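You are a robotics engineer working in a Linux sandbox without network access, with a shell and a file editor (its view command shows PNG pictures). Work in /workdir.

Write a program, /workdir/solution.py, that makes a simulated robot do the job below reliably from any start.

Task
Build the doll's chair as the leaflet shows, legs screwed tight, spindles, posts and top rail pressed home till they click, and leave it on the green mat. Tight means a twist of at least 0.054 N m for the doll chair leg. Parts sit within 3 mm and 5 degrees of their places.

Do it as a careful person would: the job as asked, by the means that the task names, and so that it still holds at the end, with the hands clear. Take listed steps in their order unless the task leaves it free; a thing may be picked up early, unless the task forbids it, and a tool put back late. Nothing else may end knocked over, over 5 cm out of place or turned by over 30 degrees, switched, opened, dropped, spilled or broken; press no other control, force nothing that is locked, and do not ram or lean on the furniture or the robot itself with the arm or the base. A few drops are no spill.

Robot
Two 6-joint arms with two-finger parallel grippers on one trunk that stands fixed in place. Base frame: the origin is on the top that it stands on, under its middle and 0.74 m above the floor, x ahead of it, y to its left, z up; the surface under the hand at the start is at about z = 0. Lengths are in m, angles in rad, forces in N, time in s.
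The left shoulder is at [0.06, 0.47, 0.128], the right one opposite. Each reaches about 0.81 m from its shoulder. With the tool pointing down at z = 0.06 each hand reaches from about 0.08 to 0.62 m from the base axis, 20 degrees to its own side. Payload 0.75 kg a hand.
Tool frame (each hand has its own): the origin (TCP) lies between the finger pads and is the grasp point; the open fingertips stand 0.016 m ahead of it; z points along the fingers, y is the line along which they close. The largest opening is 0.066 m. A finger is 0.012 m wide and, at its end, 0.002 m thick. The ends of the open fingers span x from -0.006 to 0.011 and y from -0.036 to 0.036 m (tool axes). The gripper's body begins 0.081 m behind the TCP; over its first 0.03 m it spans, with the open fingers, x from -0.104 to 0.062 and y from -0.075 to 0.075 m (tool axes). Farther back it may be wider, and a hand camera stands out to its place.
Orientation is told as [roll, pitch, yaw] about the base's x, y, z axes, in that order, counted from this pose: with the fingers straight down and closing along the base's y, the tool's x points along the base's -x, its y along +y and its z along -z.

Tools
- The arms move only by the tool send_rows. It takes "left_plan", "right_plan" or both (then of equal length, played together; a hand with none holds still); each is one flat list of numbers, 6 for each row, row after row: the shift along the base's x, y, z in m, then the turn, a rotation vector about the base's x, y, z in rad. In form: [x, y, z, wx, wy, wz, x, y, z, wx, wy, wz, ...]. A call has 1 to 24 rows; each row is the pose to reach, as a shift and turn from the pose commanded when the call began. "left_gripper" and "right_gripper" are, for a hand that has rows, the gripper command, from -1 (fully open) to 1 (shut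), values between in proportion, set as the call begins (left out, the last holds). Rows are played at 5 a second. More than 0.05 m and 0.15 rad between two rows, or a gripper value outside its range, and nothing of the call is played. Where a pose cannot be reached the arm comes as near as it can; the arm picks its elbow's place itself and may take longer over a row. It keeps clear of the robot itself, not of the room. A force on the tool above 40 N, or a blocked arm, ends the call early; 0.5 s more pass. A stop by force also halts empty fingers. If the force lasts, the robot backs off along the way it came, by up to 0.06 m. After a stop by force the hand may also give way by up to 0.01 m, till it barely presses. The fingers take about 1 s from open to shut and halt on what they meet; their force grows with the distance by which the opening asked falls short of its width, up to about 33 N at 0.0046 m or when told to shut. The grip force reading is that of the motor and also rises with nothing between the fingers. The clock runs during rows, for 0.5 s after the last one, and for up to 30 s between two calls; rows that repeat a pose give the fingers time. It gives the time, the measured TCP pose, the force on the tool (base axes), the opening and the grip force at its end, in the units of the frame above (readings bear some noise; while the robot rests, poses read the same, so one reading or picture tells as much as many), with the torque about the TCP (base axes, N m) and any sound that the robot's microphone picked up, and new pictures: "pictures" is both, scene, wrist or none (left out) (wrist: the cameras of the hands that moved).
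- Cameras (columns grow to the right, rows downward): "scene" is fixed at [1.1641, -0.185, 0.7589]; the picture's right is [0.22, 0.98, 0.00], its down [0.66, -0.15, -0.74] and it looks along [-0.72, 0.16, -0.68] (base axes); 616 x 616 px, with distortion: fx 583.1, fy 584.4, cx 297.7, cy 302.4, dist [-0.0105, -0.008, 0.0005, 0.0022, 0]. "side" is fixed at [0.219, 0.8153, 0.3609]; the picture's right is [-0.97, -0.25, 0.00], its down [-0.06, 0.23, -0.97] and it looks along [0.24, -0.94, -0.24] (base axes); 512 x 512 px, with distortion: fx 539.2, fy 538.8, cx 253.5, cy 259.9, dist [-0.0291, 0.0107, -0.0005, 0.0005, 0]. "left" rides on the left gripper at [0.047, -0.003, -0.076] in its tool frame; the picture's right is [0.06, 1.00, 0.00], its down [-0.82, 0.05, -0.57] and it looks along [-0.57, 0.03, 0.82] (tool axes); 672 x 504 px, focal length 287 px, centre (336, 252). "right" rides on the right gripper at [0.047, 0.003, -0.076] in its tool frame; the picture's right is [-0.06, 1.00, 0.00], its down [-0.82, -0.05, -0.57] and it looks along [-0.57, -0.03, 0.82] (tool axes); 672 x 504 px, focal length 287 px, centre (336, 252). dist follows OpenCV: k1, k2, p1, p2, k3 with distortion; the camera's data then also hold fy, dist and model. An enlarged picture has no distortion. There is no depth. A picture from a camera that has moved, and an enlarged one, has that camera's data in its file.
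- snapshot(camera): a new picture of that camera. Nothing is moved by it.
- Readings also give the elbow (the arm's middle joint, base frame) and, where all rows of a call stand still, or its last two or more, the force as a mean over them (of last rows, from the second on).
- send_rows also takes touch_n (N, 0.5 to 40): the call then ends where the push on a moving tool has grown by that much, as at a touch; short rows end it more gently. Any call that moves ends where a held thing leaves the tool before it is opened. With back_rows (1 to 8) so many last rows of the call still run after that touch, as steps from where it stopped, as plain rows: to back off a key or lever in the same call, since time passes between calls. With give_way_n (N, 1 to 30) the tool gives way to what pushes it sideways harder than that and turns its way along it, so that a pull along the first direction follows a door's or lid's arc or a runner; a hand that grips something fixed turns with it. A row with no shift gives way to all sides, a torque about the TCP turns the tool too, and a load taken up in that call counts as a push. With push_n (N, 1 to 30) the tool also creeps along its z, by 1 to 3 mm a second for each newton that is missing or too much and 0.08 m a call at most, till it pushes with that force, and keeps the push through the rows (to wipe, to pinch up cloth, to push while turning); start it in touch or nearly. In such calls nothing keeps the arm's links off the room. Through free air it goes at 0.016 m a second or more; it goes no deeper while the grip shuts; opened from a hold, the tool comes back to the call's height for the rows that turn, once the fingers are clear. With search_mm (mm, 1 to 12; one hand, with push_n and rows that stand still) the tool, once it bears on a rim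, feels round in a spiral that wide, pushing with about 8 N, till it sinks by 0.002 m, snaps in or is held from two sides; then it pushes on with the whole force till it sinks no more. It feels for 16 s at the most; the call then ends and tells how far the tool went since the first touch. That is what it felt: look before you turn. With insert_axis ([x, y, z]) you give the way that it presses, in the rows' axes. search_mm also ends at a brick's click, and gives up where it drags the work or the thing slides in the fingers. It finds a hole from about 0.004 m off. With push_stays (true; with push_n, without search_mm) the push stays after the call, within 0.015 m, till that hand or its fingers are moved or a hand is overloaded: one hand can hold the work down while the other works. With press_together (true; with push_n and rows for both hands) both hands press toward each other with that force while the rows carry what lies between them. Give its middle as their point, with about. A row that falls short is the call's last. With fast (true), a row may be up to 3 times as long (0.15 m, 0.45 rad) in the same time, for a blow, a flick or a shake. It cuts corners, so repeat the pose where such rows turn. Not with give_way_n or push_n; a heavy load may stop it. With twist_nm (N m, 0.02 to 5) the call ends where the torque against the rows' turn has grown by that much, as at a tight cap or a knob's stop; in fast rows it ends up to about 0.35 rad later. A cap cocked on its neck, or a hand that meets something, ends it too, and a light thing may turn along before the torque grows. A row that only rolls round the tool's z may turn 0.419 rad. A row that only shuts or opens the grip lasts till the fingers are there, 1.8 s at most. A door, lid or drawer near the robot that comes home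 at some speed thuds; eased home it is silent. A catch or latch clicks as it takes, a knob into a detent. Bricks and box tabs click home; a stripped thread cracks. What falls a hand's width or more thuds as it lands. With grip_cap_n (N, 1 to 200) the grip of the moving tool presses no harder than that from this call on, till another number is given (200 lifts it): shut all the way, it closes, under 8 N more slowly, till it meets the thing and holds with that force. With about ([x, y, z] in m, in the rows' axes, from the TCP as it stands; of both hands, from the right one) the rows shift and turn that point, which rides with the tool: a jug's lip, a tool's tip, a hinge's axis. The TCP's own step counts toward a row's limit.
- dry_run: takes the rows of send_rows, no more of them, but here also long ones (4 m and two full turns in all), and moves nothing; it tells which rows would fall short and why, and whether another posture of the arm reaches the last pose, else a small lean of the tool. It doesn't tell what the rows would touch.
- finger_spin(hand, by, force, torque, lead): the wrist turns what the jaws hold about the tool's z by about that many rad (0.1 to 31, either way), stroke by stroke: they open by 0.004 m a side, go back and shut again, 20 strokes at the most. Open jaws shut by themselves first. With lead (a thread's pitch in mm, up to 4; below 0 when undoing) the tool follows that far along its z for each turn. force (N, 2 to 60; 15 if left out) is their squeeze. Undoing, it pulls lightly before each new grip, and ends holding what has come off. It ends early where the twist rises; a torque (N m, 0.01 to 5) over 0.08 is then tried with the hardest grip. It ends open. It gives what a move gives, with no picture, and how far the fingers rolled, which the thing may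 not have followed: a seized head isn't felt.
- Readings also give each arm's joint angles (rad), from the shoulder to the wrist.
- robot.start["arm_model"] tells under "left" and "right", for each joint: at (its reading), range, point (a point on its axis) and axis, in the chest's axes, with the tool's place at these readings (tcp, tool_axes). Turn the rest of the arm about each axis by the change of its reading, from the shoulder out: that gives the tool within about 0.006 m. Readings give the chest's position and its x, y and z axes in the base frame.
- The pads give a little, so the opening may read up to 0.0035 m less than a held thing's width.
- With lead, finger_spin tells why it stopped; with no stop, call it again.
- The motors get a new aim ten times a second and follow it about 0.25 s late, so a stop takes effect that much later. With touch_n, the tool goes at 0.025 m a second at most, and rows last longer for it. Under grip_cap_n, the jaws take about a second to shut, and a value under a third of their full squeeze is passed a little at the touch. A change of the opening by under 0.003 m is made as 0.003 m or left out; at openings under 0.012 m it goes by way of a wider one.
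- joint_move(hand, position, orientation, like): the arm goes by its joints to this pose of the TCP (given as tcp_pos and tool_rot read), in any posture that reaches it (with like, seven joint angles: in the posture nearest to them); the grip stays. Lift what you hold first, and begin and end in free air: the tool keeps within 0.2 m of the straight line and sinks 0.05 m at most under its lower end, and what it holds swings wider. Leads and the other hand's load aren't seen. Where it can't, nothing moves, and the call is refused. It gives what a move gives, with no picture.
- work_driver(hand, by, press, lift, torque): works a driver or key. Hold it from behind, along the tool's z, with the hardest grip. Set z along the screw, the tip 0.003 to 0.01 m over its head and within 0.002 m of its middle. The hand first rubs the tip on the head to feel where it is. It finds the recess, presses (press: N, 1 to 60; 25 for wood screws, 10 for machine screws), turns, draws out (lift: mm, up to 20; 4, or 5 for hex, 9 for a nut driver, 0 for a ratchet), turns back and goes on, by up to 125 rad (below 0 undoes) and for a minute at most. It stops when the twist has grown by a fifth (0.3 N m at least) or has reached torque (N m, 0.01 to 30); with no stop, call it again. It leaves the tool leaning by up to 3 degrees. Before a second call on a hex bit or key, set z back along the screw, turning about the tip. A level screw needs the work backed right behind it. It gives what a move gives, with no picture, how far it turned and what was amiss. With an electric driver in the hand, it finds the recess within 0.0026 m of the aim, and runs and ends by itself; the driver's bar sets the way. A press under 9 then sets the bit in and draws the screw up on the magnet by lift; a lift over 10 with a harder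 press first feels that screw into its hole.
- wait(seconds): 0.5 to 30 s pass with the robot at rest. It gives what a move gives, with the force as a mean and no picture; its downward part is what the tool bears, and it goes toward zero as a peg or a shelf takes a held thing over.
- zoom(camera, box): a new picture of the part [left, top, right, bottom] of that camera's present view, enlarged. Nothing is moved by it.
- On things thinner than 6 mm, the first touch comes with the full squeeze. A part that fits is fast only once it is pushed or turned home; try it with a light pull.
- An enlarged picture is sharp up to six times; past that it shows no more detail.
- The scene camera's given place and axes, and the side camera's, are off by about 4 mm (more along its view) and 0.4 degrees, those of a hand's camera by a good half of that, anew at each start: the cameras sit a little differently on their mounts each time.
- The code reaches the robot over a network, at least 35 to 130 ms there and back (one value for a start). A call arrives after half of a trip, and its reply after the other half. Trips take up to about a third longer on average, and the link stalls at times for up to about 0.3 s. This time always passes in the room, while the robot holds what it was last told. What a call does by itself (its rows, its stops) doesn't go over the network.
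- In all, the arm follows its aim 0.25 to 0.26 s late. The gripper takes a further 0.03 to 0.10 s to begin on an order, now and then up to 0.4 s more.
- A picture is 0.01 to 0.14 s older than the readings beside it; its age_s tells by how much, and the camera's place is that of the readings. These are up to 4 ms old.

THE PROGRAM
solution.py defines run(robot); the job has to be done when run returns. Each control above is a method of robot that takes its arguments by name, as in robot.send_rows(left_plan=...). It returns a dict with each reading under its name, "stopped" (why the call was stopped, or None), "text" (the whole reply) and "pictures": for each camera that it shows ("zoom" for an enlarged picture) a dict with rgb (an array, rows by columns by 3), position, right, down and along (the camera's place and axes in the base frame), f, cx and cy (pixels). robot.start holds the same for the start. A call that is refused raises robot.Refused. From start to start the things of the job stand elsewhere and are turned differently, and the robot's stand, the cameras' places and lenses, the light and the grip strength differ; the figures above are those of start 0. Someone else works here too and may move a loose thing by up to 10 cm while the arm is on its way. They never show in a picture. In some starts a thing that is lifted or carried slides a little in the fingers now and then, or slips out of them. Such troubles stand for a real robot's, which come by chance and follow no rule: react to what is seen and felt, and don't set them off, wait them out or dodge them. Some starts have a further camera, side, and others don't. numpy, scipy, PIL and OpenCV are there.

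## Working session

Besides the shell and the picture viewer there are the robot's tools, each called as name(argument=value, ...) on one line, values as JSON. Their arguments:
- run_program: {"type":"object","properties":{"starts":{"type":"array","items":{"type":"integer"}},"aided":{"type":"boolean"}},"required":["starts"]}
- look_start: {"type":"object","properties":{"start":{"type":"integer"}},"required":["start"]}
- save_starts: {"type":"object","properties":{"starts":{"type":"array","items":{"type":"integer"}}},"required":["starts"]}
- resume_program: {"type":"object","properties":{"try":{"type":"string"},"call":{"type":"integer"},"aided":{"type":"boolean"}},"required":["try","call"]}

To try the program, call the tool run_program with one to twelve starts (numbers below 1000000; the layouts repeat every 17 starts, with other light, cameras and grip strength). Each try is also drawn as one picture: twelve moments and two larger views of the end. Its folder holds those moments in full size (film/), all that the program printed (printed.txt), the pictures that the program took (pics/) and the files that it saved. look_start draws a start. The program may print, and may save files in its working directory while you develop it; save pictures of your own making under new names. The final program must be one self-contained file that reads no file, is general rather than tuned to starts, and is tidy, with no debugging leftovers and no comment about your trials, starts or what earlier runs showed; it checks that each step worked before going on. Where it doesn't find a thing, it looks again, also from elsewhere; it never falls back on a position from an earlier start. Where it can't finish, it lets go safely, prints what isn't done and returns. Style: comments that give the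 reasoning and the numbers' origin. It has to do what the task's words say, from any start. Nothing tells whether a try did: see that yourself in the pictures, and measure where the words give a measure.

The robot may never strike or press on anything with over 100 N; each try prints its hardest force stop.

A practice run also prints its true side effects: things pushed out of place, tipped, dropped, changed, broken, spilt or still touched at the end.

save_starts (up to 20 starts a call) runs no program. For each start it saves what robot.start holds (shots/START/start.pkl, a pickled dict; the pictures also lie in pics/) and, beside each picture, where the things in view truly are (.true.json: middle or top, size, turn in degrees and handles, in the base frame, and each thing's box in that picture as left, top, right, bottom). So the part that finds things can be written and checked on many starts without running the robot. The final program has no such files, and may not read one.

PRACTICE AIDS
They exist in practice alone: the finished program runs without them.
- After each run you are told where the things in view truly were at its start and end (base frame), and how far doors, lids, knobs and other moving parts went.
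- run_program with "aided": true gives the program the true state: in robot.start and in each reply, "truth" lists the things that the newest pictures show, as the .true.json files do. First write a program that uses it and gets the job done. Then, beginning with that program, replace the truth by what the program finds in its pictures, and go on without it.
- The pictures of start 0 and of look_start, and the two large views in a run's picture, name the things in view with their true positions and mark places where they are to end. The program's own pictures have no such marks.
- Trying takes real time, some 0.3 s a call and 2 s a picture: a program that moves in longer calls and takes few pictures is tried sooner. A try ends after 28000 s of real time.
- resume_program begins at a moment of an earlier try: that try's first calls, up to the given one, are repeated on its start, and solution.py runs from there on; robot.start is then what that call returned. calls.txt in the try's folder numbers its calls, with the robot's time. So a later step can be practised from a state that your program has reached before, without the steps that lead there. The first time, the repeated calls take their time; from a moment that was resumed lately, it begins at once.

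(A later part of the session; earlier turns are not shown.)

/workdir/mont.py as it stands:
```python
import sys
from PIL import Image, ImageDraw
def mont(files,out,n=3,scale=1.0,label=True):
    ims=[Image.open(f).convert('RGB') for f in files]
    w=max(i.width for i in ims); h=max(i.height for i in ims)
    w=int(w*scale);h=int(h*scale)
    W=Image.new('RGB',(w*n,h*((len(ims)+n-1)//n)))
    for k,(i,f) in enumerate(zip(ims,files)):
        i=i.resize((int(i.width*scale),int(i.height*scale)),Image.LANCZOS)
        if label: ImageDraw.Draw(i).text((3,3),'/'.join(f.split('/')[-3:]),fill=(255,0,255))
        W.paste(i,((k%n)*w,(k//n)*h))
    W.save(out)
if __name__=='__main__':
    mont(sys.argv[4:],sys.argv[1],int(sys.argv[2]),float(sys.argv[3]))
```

View /workdir/view/a.png

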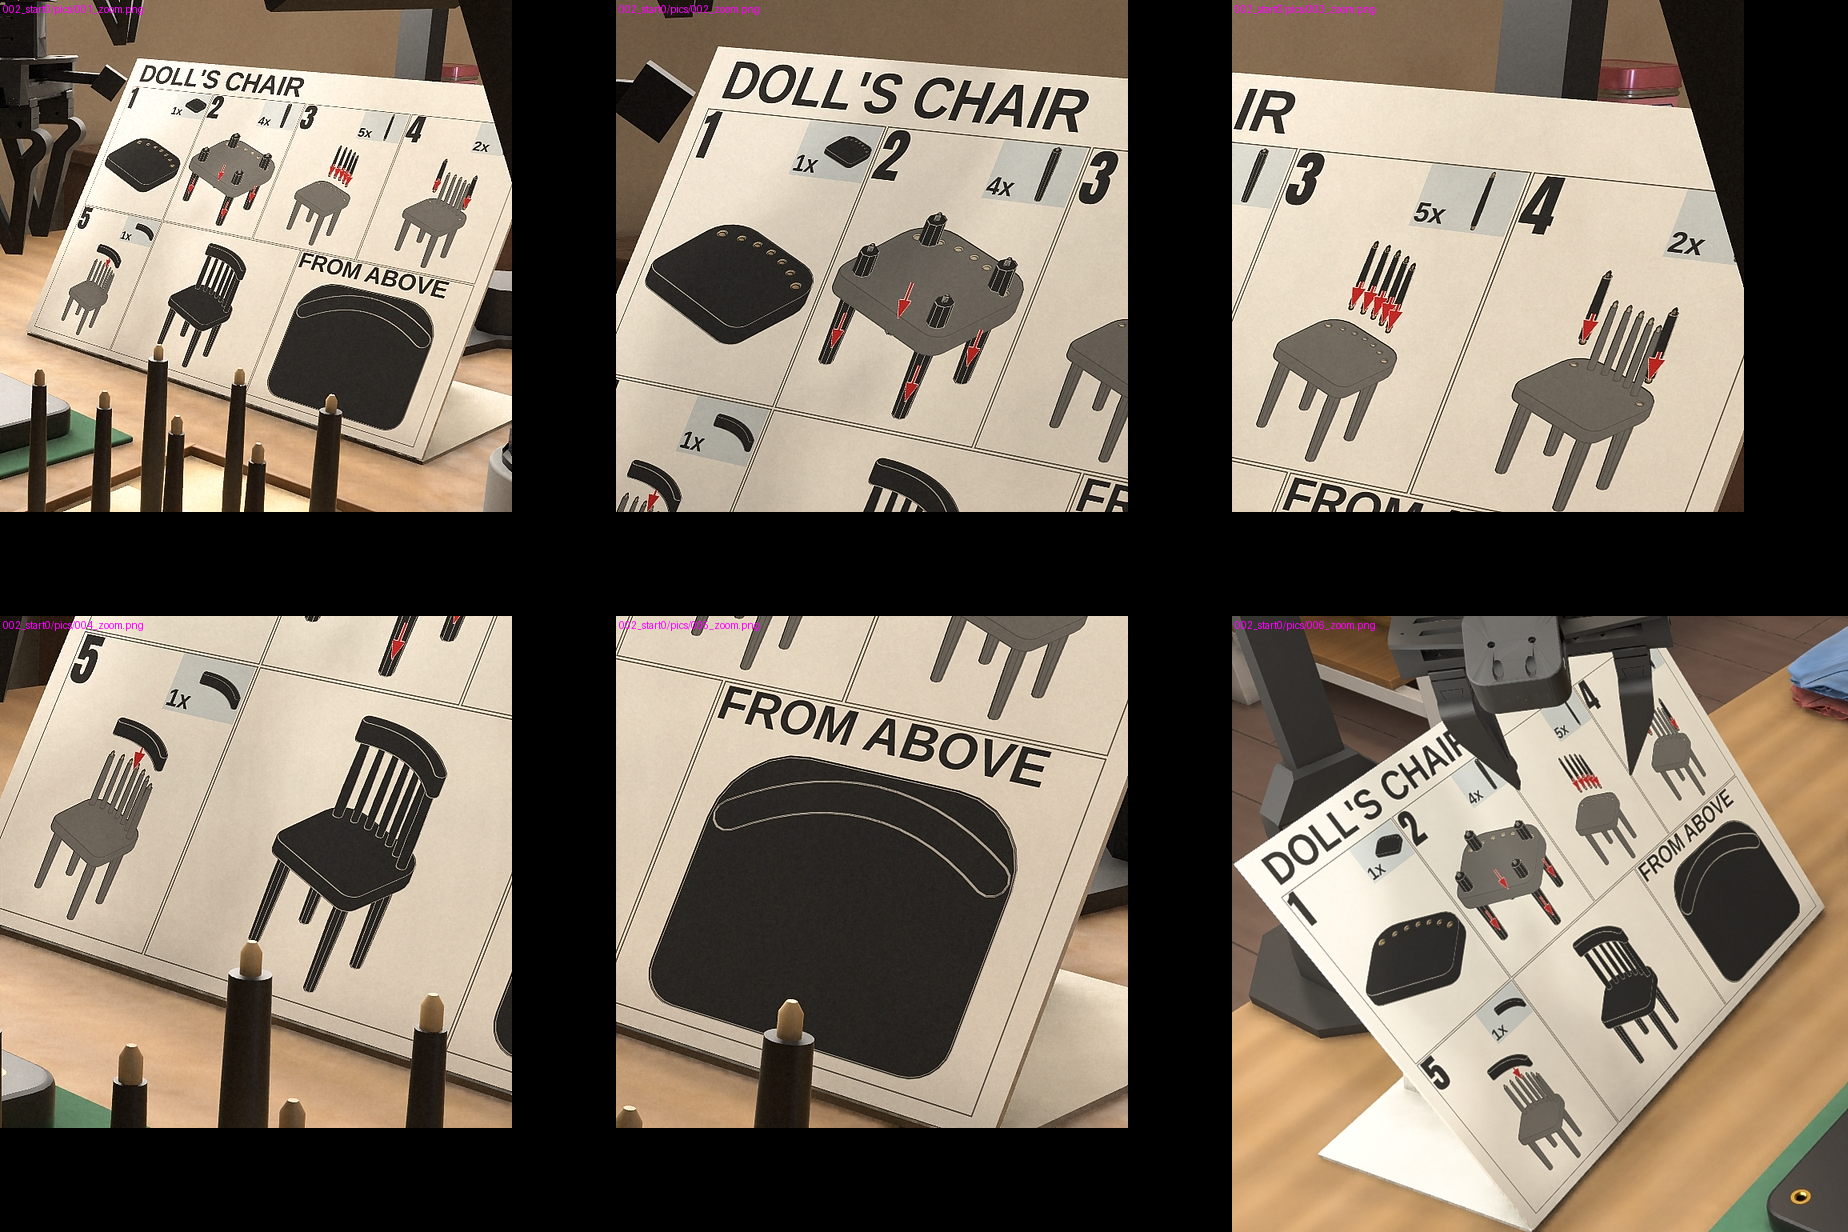

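View /workdir/view/b.png

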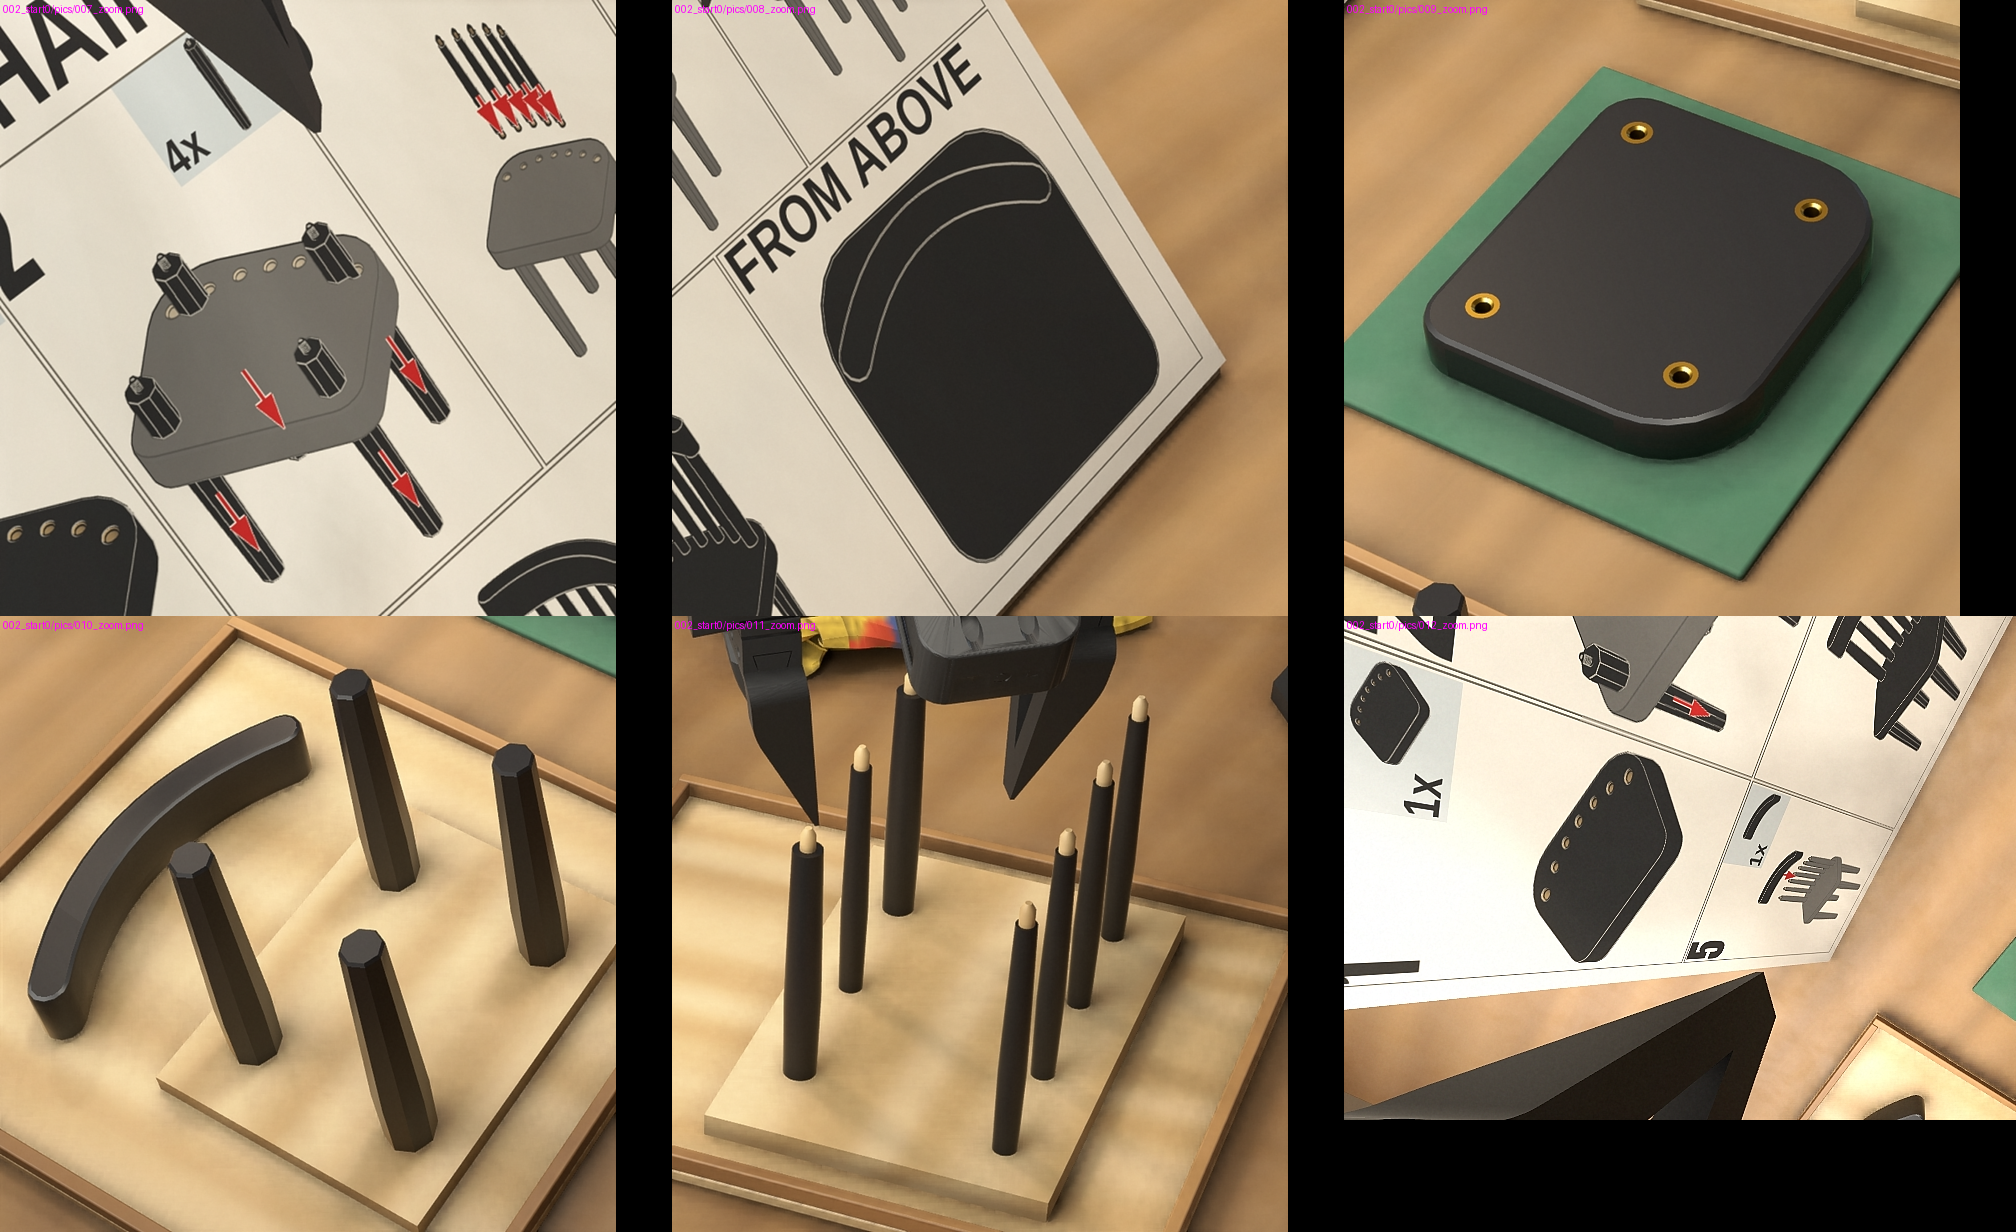

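View /workdir/view/c.png

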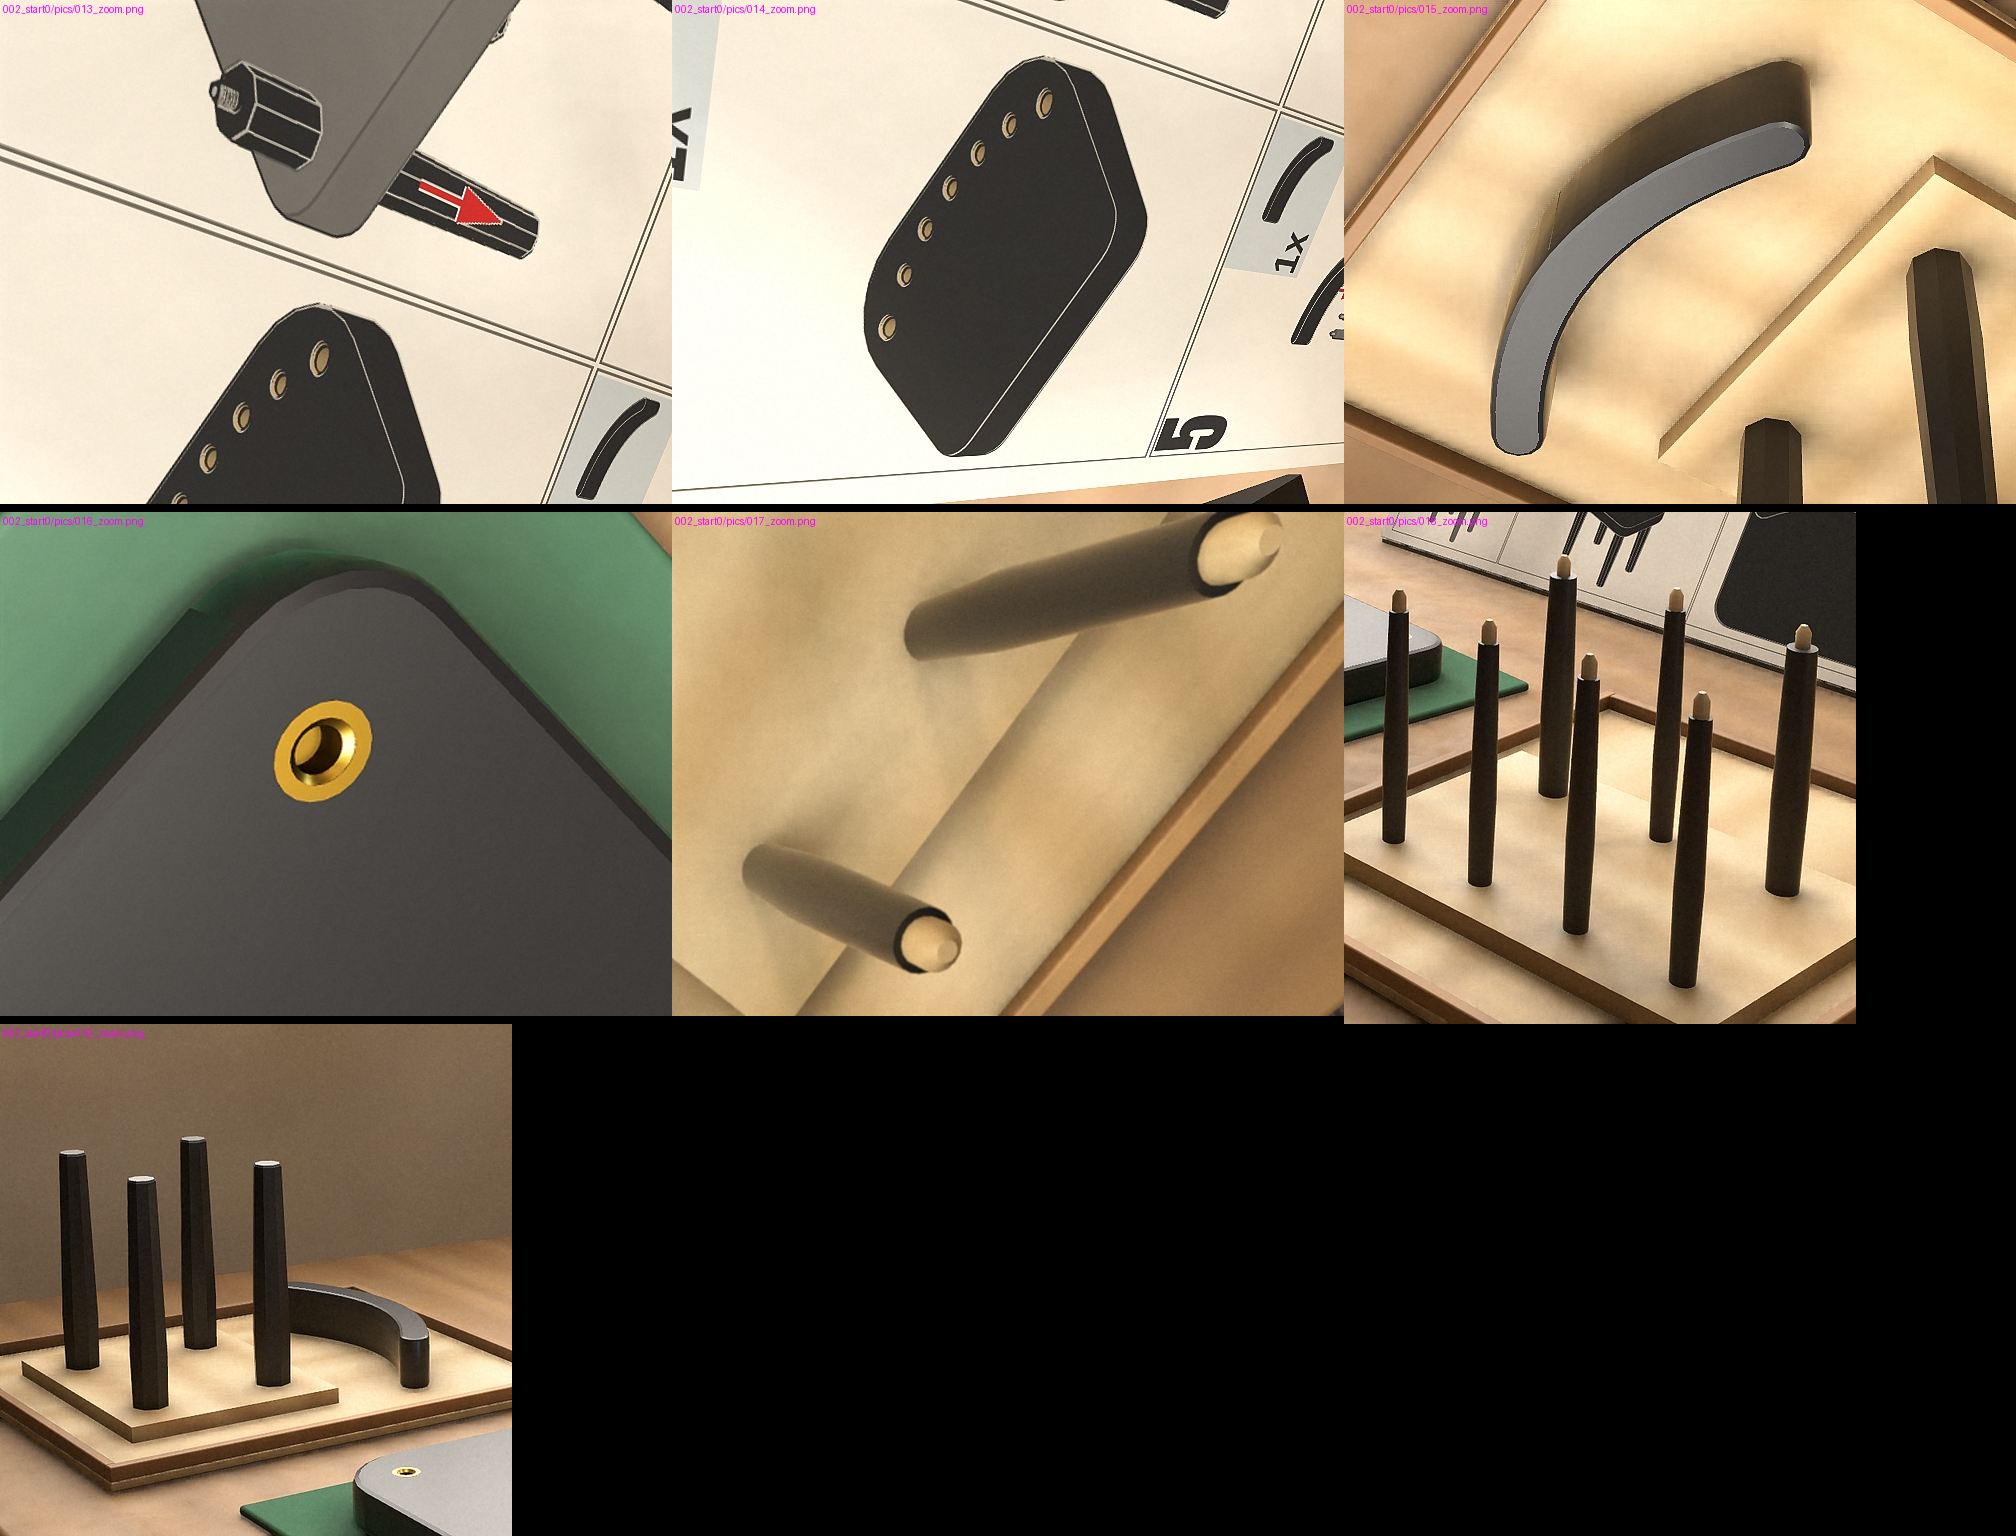

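```bash
cd /workdir
cat > solution.py <<'EOF'
import numpy as np, pickle, os, time, sys
def run(robot):
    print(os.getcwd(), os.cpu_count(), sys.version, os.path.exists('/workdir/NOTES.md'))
    log=[]
    def call(name,**k):
        t=time.time()
        r=getattr(robot,name)(**k)
        log.append((name,k,{a:b for a,b in r.items() if a!='pictures'},time.time()-t))
        return r
    r=call('dry_run',right_plan=[0.5,0,0,0,0,0, 0.1,0,0,0,0,0]); print(r['text'])
    r=call('send_rows',right_plan=[0,0,0,0,0,0]); print(r['text']); print(r.keys())
    r=call('joint_move',hand='left',position=[0.3,0.25,0.3],orientation=[0,0,0]); print(r['text'])
    r=call('joint_move',hand='right',position=[0.43,-0.12,0.22],orientation=[0,0,0]); print(r['text'])
    r=call('wait',seconds=2); print(r['text'])
    for ax in range(6):
        s=0.002 if ax<3 else 0.01
        for sg in [1]*8+[-1]*16+[1]*8:
            row=[0]*6; row[ax]=sg*s
            r=call('send_rows',right_plan=row)
    r=call('send_rows',right_plan=[0]*6,right_gripper=1,pictures='wrist'); print(r['text'])
    r=call('send_rows',right_plan=[0]*6,right_gripper=0,pictures='wrist'); print(r['text'])
    pickle.dump(log,open('log.pkl','wb'))
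EOF
```

```text
(no output)
```

run_program(starts=[0])

```text
start 0: the program ran to its end; ended at 174 s after 199 calls; force stops 0; side effects: none; picture: runs/003_start0/film.png
truly, at the start (base frame, m): green mat top [0.434, -0.086, 0.005], turned 139.0 degrees; doll chair seat middle [0.434, -0.086, 0.016], turned 139.0 degrees; doll chair leg middle [0.743, -0.251, 0.074], turned 139.0 degrees; doll chair leg middle [0.675, -0.192, 0.074], turned 139.0 degrees; doll chair leg middle [0.694, -0.308, 0.074], turned 139.0 degrees; doll chair leg middle [0.626, -0.249, 0.074], turned 139.0 degrees; corner post middle [0.261, 0.074, 0.069], turned 145.0 degrees; thin spindle middle [0.325, 0.139, 0.069], turned 145.0 degrees; thin spindle middle [0.284, 0.167, 0.069], turned 145.0 degrees; thin spindle middle [0.212, 0.108, 0.069], turned 145.0 degrees; thin spindle middle [0.243, 0.196, 0.069], turned 145.0 degrees; thin spindle middle [0.202, 0.225, 0.069], turned 145.0 degrees; corner post middle [0.163, 0.142, 0.069], turned 145.0 degrees; top rail middle [0.602, -0.345, 0.021], turned 139.0 degrees; spindle tray middle [0.223, 0.124, 0.008], turned 145.0 degrees; leaflet middle [0.189, -0.297, 0.133], turned 144.0 degrees
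truly, at the end (base frame, m): green mat top [0.434, -0.086, 0.005], turned 139.0 degrees; doll chair seat middle [0.434, -0.086, 0.016], turned 139.0 degrees; doll chair leg middle [0.743, -0.251, 0.074], turned 139.0 degrees; doll chair leg middle [0.675, -0.192, 0.074], turned 139.0 degrees; doll chair leg middle [0.694, -0.308, 0.074], turned 139.0 degrees; doll chair leg middle [0.626, -0.249, 0.074], turned 139.0 degrees; corner post middle [0.261, 0.074, 0.069], turned 145.0 degrees; thin spindle middle [0.325, 0.139, 0.069], turned 145.0 degrees; thin spindle middle [0.284, 0.167, 0.069], turned 145.0 degrees; thin spindle middle [0.212, 0.108, 0.069], turned 145.0 degrees; thin spindle middle [0.243, 0.196, 0.069], turned 145.0 degrees; thin spindle middle [0.202, 0.225, 0.069], turned 145.0 degrees; corner post middle [0.163, 0.142, 0.069], turned 145.0 degrees; top rail middle [0.602, -0.345, 0.021], turned 139.0 degrees; green mat middle [0.434, -0.086, 0.003], turned 139.0 degrees; leaflet middle [0.189, -0.297, 0.133], turned 144.0 degrees
0.2924]
left_tool_rot: [0.014, 0.016, 0.002]
left_contact_force: [3.9, -5.2, 2.1]
left_mean force: [4.63, -4.35, 2.67]
left_wrist_torque: [-0.08, 0.03, 0.01]
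left_gripper_width: 0.066
left_grasp_force: 0.0
left_joint angles: [0.745, -0.068, 0.0, 1.435, 0.0, 1.796, 0.745]
left_elbow: [0.089, 0.443, 0.431]
right_tcp_pos: [0.4295, -0.1205, 0.2121]
right_tool_rot: [-0.016, 0.012, -0.002]
right_contact_force: [-0.3, -1.6, 0.4]
right_mean force: [-0.85, -0.88, 0.6]
right_wrist_torque: [-0.11, 0.15, 0.04]
right_gripper_width: 0.066
right_grasp_force: 0.1
right_joint angles: [0.759, 0.614, 0.0, 0.71, -0.002, 1.836, 0.759]
right_elbow: [0.221, -0.318, 0.3392]
chest position: [-0.0001, -0.0, 0.1278]
chest axes: [[1.0, 0.0, 0.0], [0.0, 1.0, 0.0], [0.0, 0.0, 1.0]]
t: 173.0
left_tcp_pos: [0.3001, 0.2497, 0.2949]
left_tool_rot: [0.012, 0.011, 0.002]
left_contact_force: [-0.7, 0.1, 1.3]
left_mean force: [-0.11, 0.24, 0.0]
left_wrist_torque: [0.0, -0.02, 0.05]
left_gripper_width: 0.066
left_grasp_force: 0.0
left_joint angles: [0.744, -0.079, 0.0, 1.438, -0.002, 1.798, 0.744]
left_elbow: [0.0862, 0.4461, 0.432]
right_tcp_pos: [0.4291, -0.1203, 0.2118]
right_tool_rot: [-0.019, 0.017, -0.004]
right_contact_force: [-9.0, -9.0, -5.6]
right_mean force: [-4.72, -4.69, -3.13]
right_wrist_torque: [0.09, -0.13, 0.0]
right_gripper_width: 0.0
right_grasp_force: 25.6
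right_joint angles: [0.757, 0.621, 0.0, 0.7, 0.0, 1.847, 0.761]
right_elbow: [0.222, -0.3169, 0.3371]
right joints allow a turn about the tool's z of: [2.269, -3.665]
chest position: [-0.0001, -0.0, 0.1278]
chest axes: [[1.0, 0.0, 0.0], [0.0, 1.0, 0.0], [0.0, 0.0, 1.0]]
t: 174.3
left_tcp_pos: [0.3001, 0.2497, 0.2949]
left_tool_rot: [0.012, 0.011, 0.002]
left_contact_force: [-0.2, 0.0, -0.2]
left_mean force: [0.15, -0.06, 0.08]
left_wrist_torque: [-0.02, 0.01, 0.0]
left_gripper_width: 0.066
left_grasp_force: 0.2
left_joint angles: [0.744, -0.079, 0.0, 1.438, -0.002, 1.798, 0.744]
left_elbow: [0.0862, 0.4461, 0.432]
right_tcp_pos: [0.4307, -0.119, 0.2107]
right_tool_rot: [-0.012, 0.012, -0.004]
right_contact_force: [3.0, 3.1, 2.8]
right_mean force: [1.4, 1.41, 1.03]
right_wrist_torque: [0.01, -0.11, -0.01]
right_gripper_width: 0.033
right_grasp_force: 0.0
right_joint angles: [0.757, 0.621, 0.0, 0.703, 0.0, 1.834, 0.761]
right_elbow: [0.222, -0.3169, 0.3371]
right joints allow a turn about the tool's z of: [2.269, -3.665]
chest position: [-0.0001, -0.0, 0.1278]
chest axes: [[1.0, 0.0, 0.0], [0.0, 1.0, 0.0], [0.0, 0.0, 1.0]]
```

```bash
cd /workdir; ls runs runs/003*; cat runs/003*/printed.txt | cut -c1-400 | grep -v "^chest\|^left_" | head -90
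```

```text
runs:
002_start0
003_start0

runs/003_start0:
calls.txt
film
film.png
log.pkl
pics
printed.txt
solution.py
/workdir/runs/003_start0 2 3.13.15 (main, Aug  5 2026, 12:25:43) [GCC 15.3.0] True
right hand would fall short: row 1, 2 (row 1: joint 5 at its end (1 is at the shoulder); short by 0.35 m and 0.0 rad; another posture of the arm reaches the last pose)
t: 0.9
right_tcp_pos: [0.329, -0.2586, 0.3074]
right_tool_rot: [-0.012, 0.01, -0.004]
right_contact_force: [-3.4, -3.1, -3.7]
right_mean force: [-3.34, -2.78, -3.84]
right_wrist_torque: [0.17, -0.1, 0.06]
right_gripper_width: 0.066
right_grasp_force: 0.0
right_joint angles: [0.668, -0.014, 0.0, 1.319, -0.002, 1.85, 0.668]
right_elbow: [0.1041, -0.4359, 0.4291]
right joints allow a turn about the tool's z of: [2.269, -3.665]
dict_keys(['stopped', 'text', 't', 'left_tcp_pos', 'left_tool_rot', 'left_contact_force', 'left_mean force', 'left_wrist_torque', 'left_gripper_width', 'left_grasp_force', 'left_joint angles', 'left_elbow', 'right_tcp_pos', 'right_tool_rot', 'right_contact_force', 'right_mean force', 'right_wrist_torque', 'right_gripper_width', 'right_grasp_force', 'right_joint angles', 'right_elbow', "right joint
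t: 2.4
right_tcp_pos: [0.329, -0.2585, 0.3075]
right_tool_rot: [-0.012, 0.01, -0.004]
right_contact_force: [-2.6, -1.8, -2.4]
right_wrist_torque: [0.15, -0.1, -0.02]
right_gripper_width: 0.066
right_grasp_force: 0.0
right_joint angles: [0.668, -0.012, 0.0, 1.319, -0.003, 1.852, 0.668]
right_elbow: [0.1041, -0.4359, 0.4291]
t: 3.9
right_tcp_pos: [0.4284, -0.1218, 0.2125]
right_tool_rot: [-0.021, 0.019, -0.002]
right_contact_force: [-9.2, -7.8, -4.0]
right_wrist_torque: [-0.08, 0.19, 0.0]
right_gripper_width: 0.066
right_grasp_force: 0.0
right_joint angles: [0.759, 0.614, 0.0, 0.71, -0.002, 1.847, 0.759]
right_elbow: [0.221, -0.318, 0.3392]
t: 6.6
right_tcp_pos: [0.4295, -0.1205, 0.2121]
right_tool_rot: [-0.016, 0.012, -0.002]
right_contact_force: [-0.3, -1.6, 0.4]
right_mean force: [-0.85, -0.88, 0.6]
right_wrist_torque: [-0.11, 0.15, 0.04]
right_gripper_width: 0.066
right_grasp_force: 0.1
right_joint angles: [0.759, 0.614, 0.0, 0.71, -0.002, 1.836, 0.759]
right_elbow: [0.221, -0.318, 0.3392]
t: 173.0
right_tcp_pos: [0.4291, -0.1203, 0.2118]
right_tool_rot: [-0.019, 0.017, -0.004]
right_contact_force: [-9.0, -9.0, -5.6]
right_mean force: [-4.72, -4.69, -3.13]
right_wrist_torque: [0.09, -0.13, 0.0]
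right_gripper_width: 0.0
right_grasp_force: 25.6
right_joint angles: [0.757, 0.621, 0.0, 0.7, 0.0, 1.847, 0.761]
right_elbow: [0.222, -0.3169, 0.3371]
right joints allow a turn about the tool's z of: [2.269, -3.665]
t: 174.3
right_tcp_pos: [0.4307, -0.119, 0.2107]
right_tool_rot: [-0.012, 0.012, -0.004]
right_contact_force: [3.0, 3.1, 2.8]
right_mean force: [1.4, 1.41, 1.03]
right_wrist_torque: [0.01, -0.11, -0.01]
right_gripper_width: 0.033
right_grasp_force: 0.0
right_joint angles: [0.757, 0.621, 0.0, 0.703, 0.0, 1.834, 0.761]
right_elbow: [0.222, -0.3169, 0.3371]
right joints allow a turn about the tool's z of: [2.269, -3.665]
```

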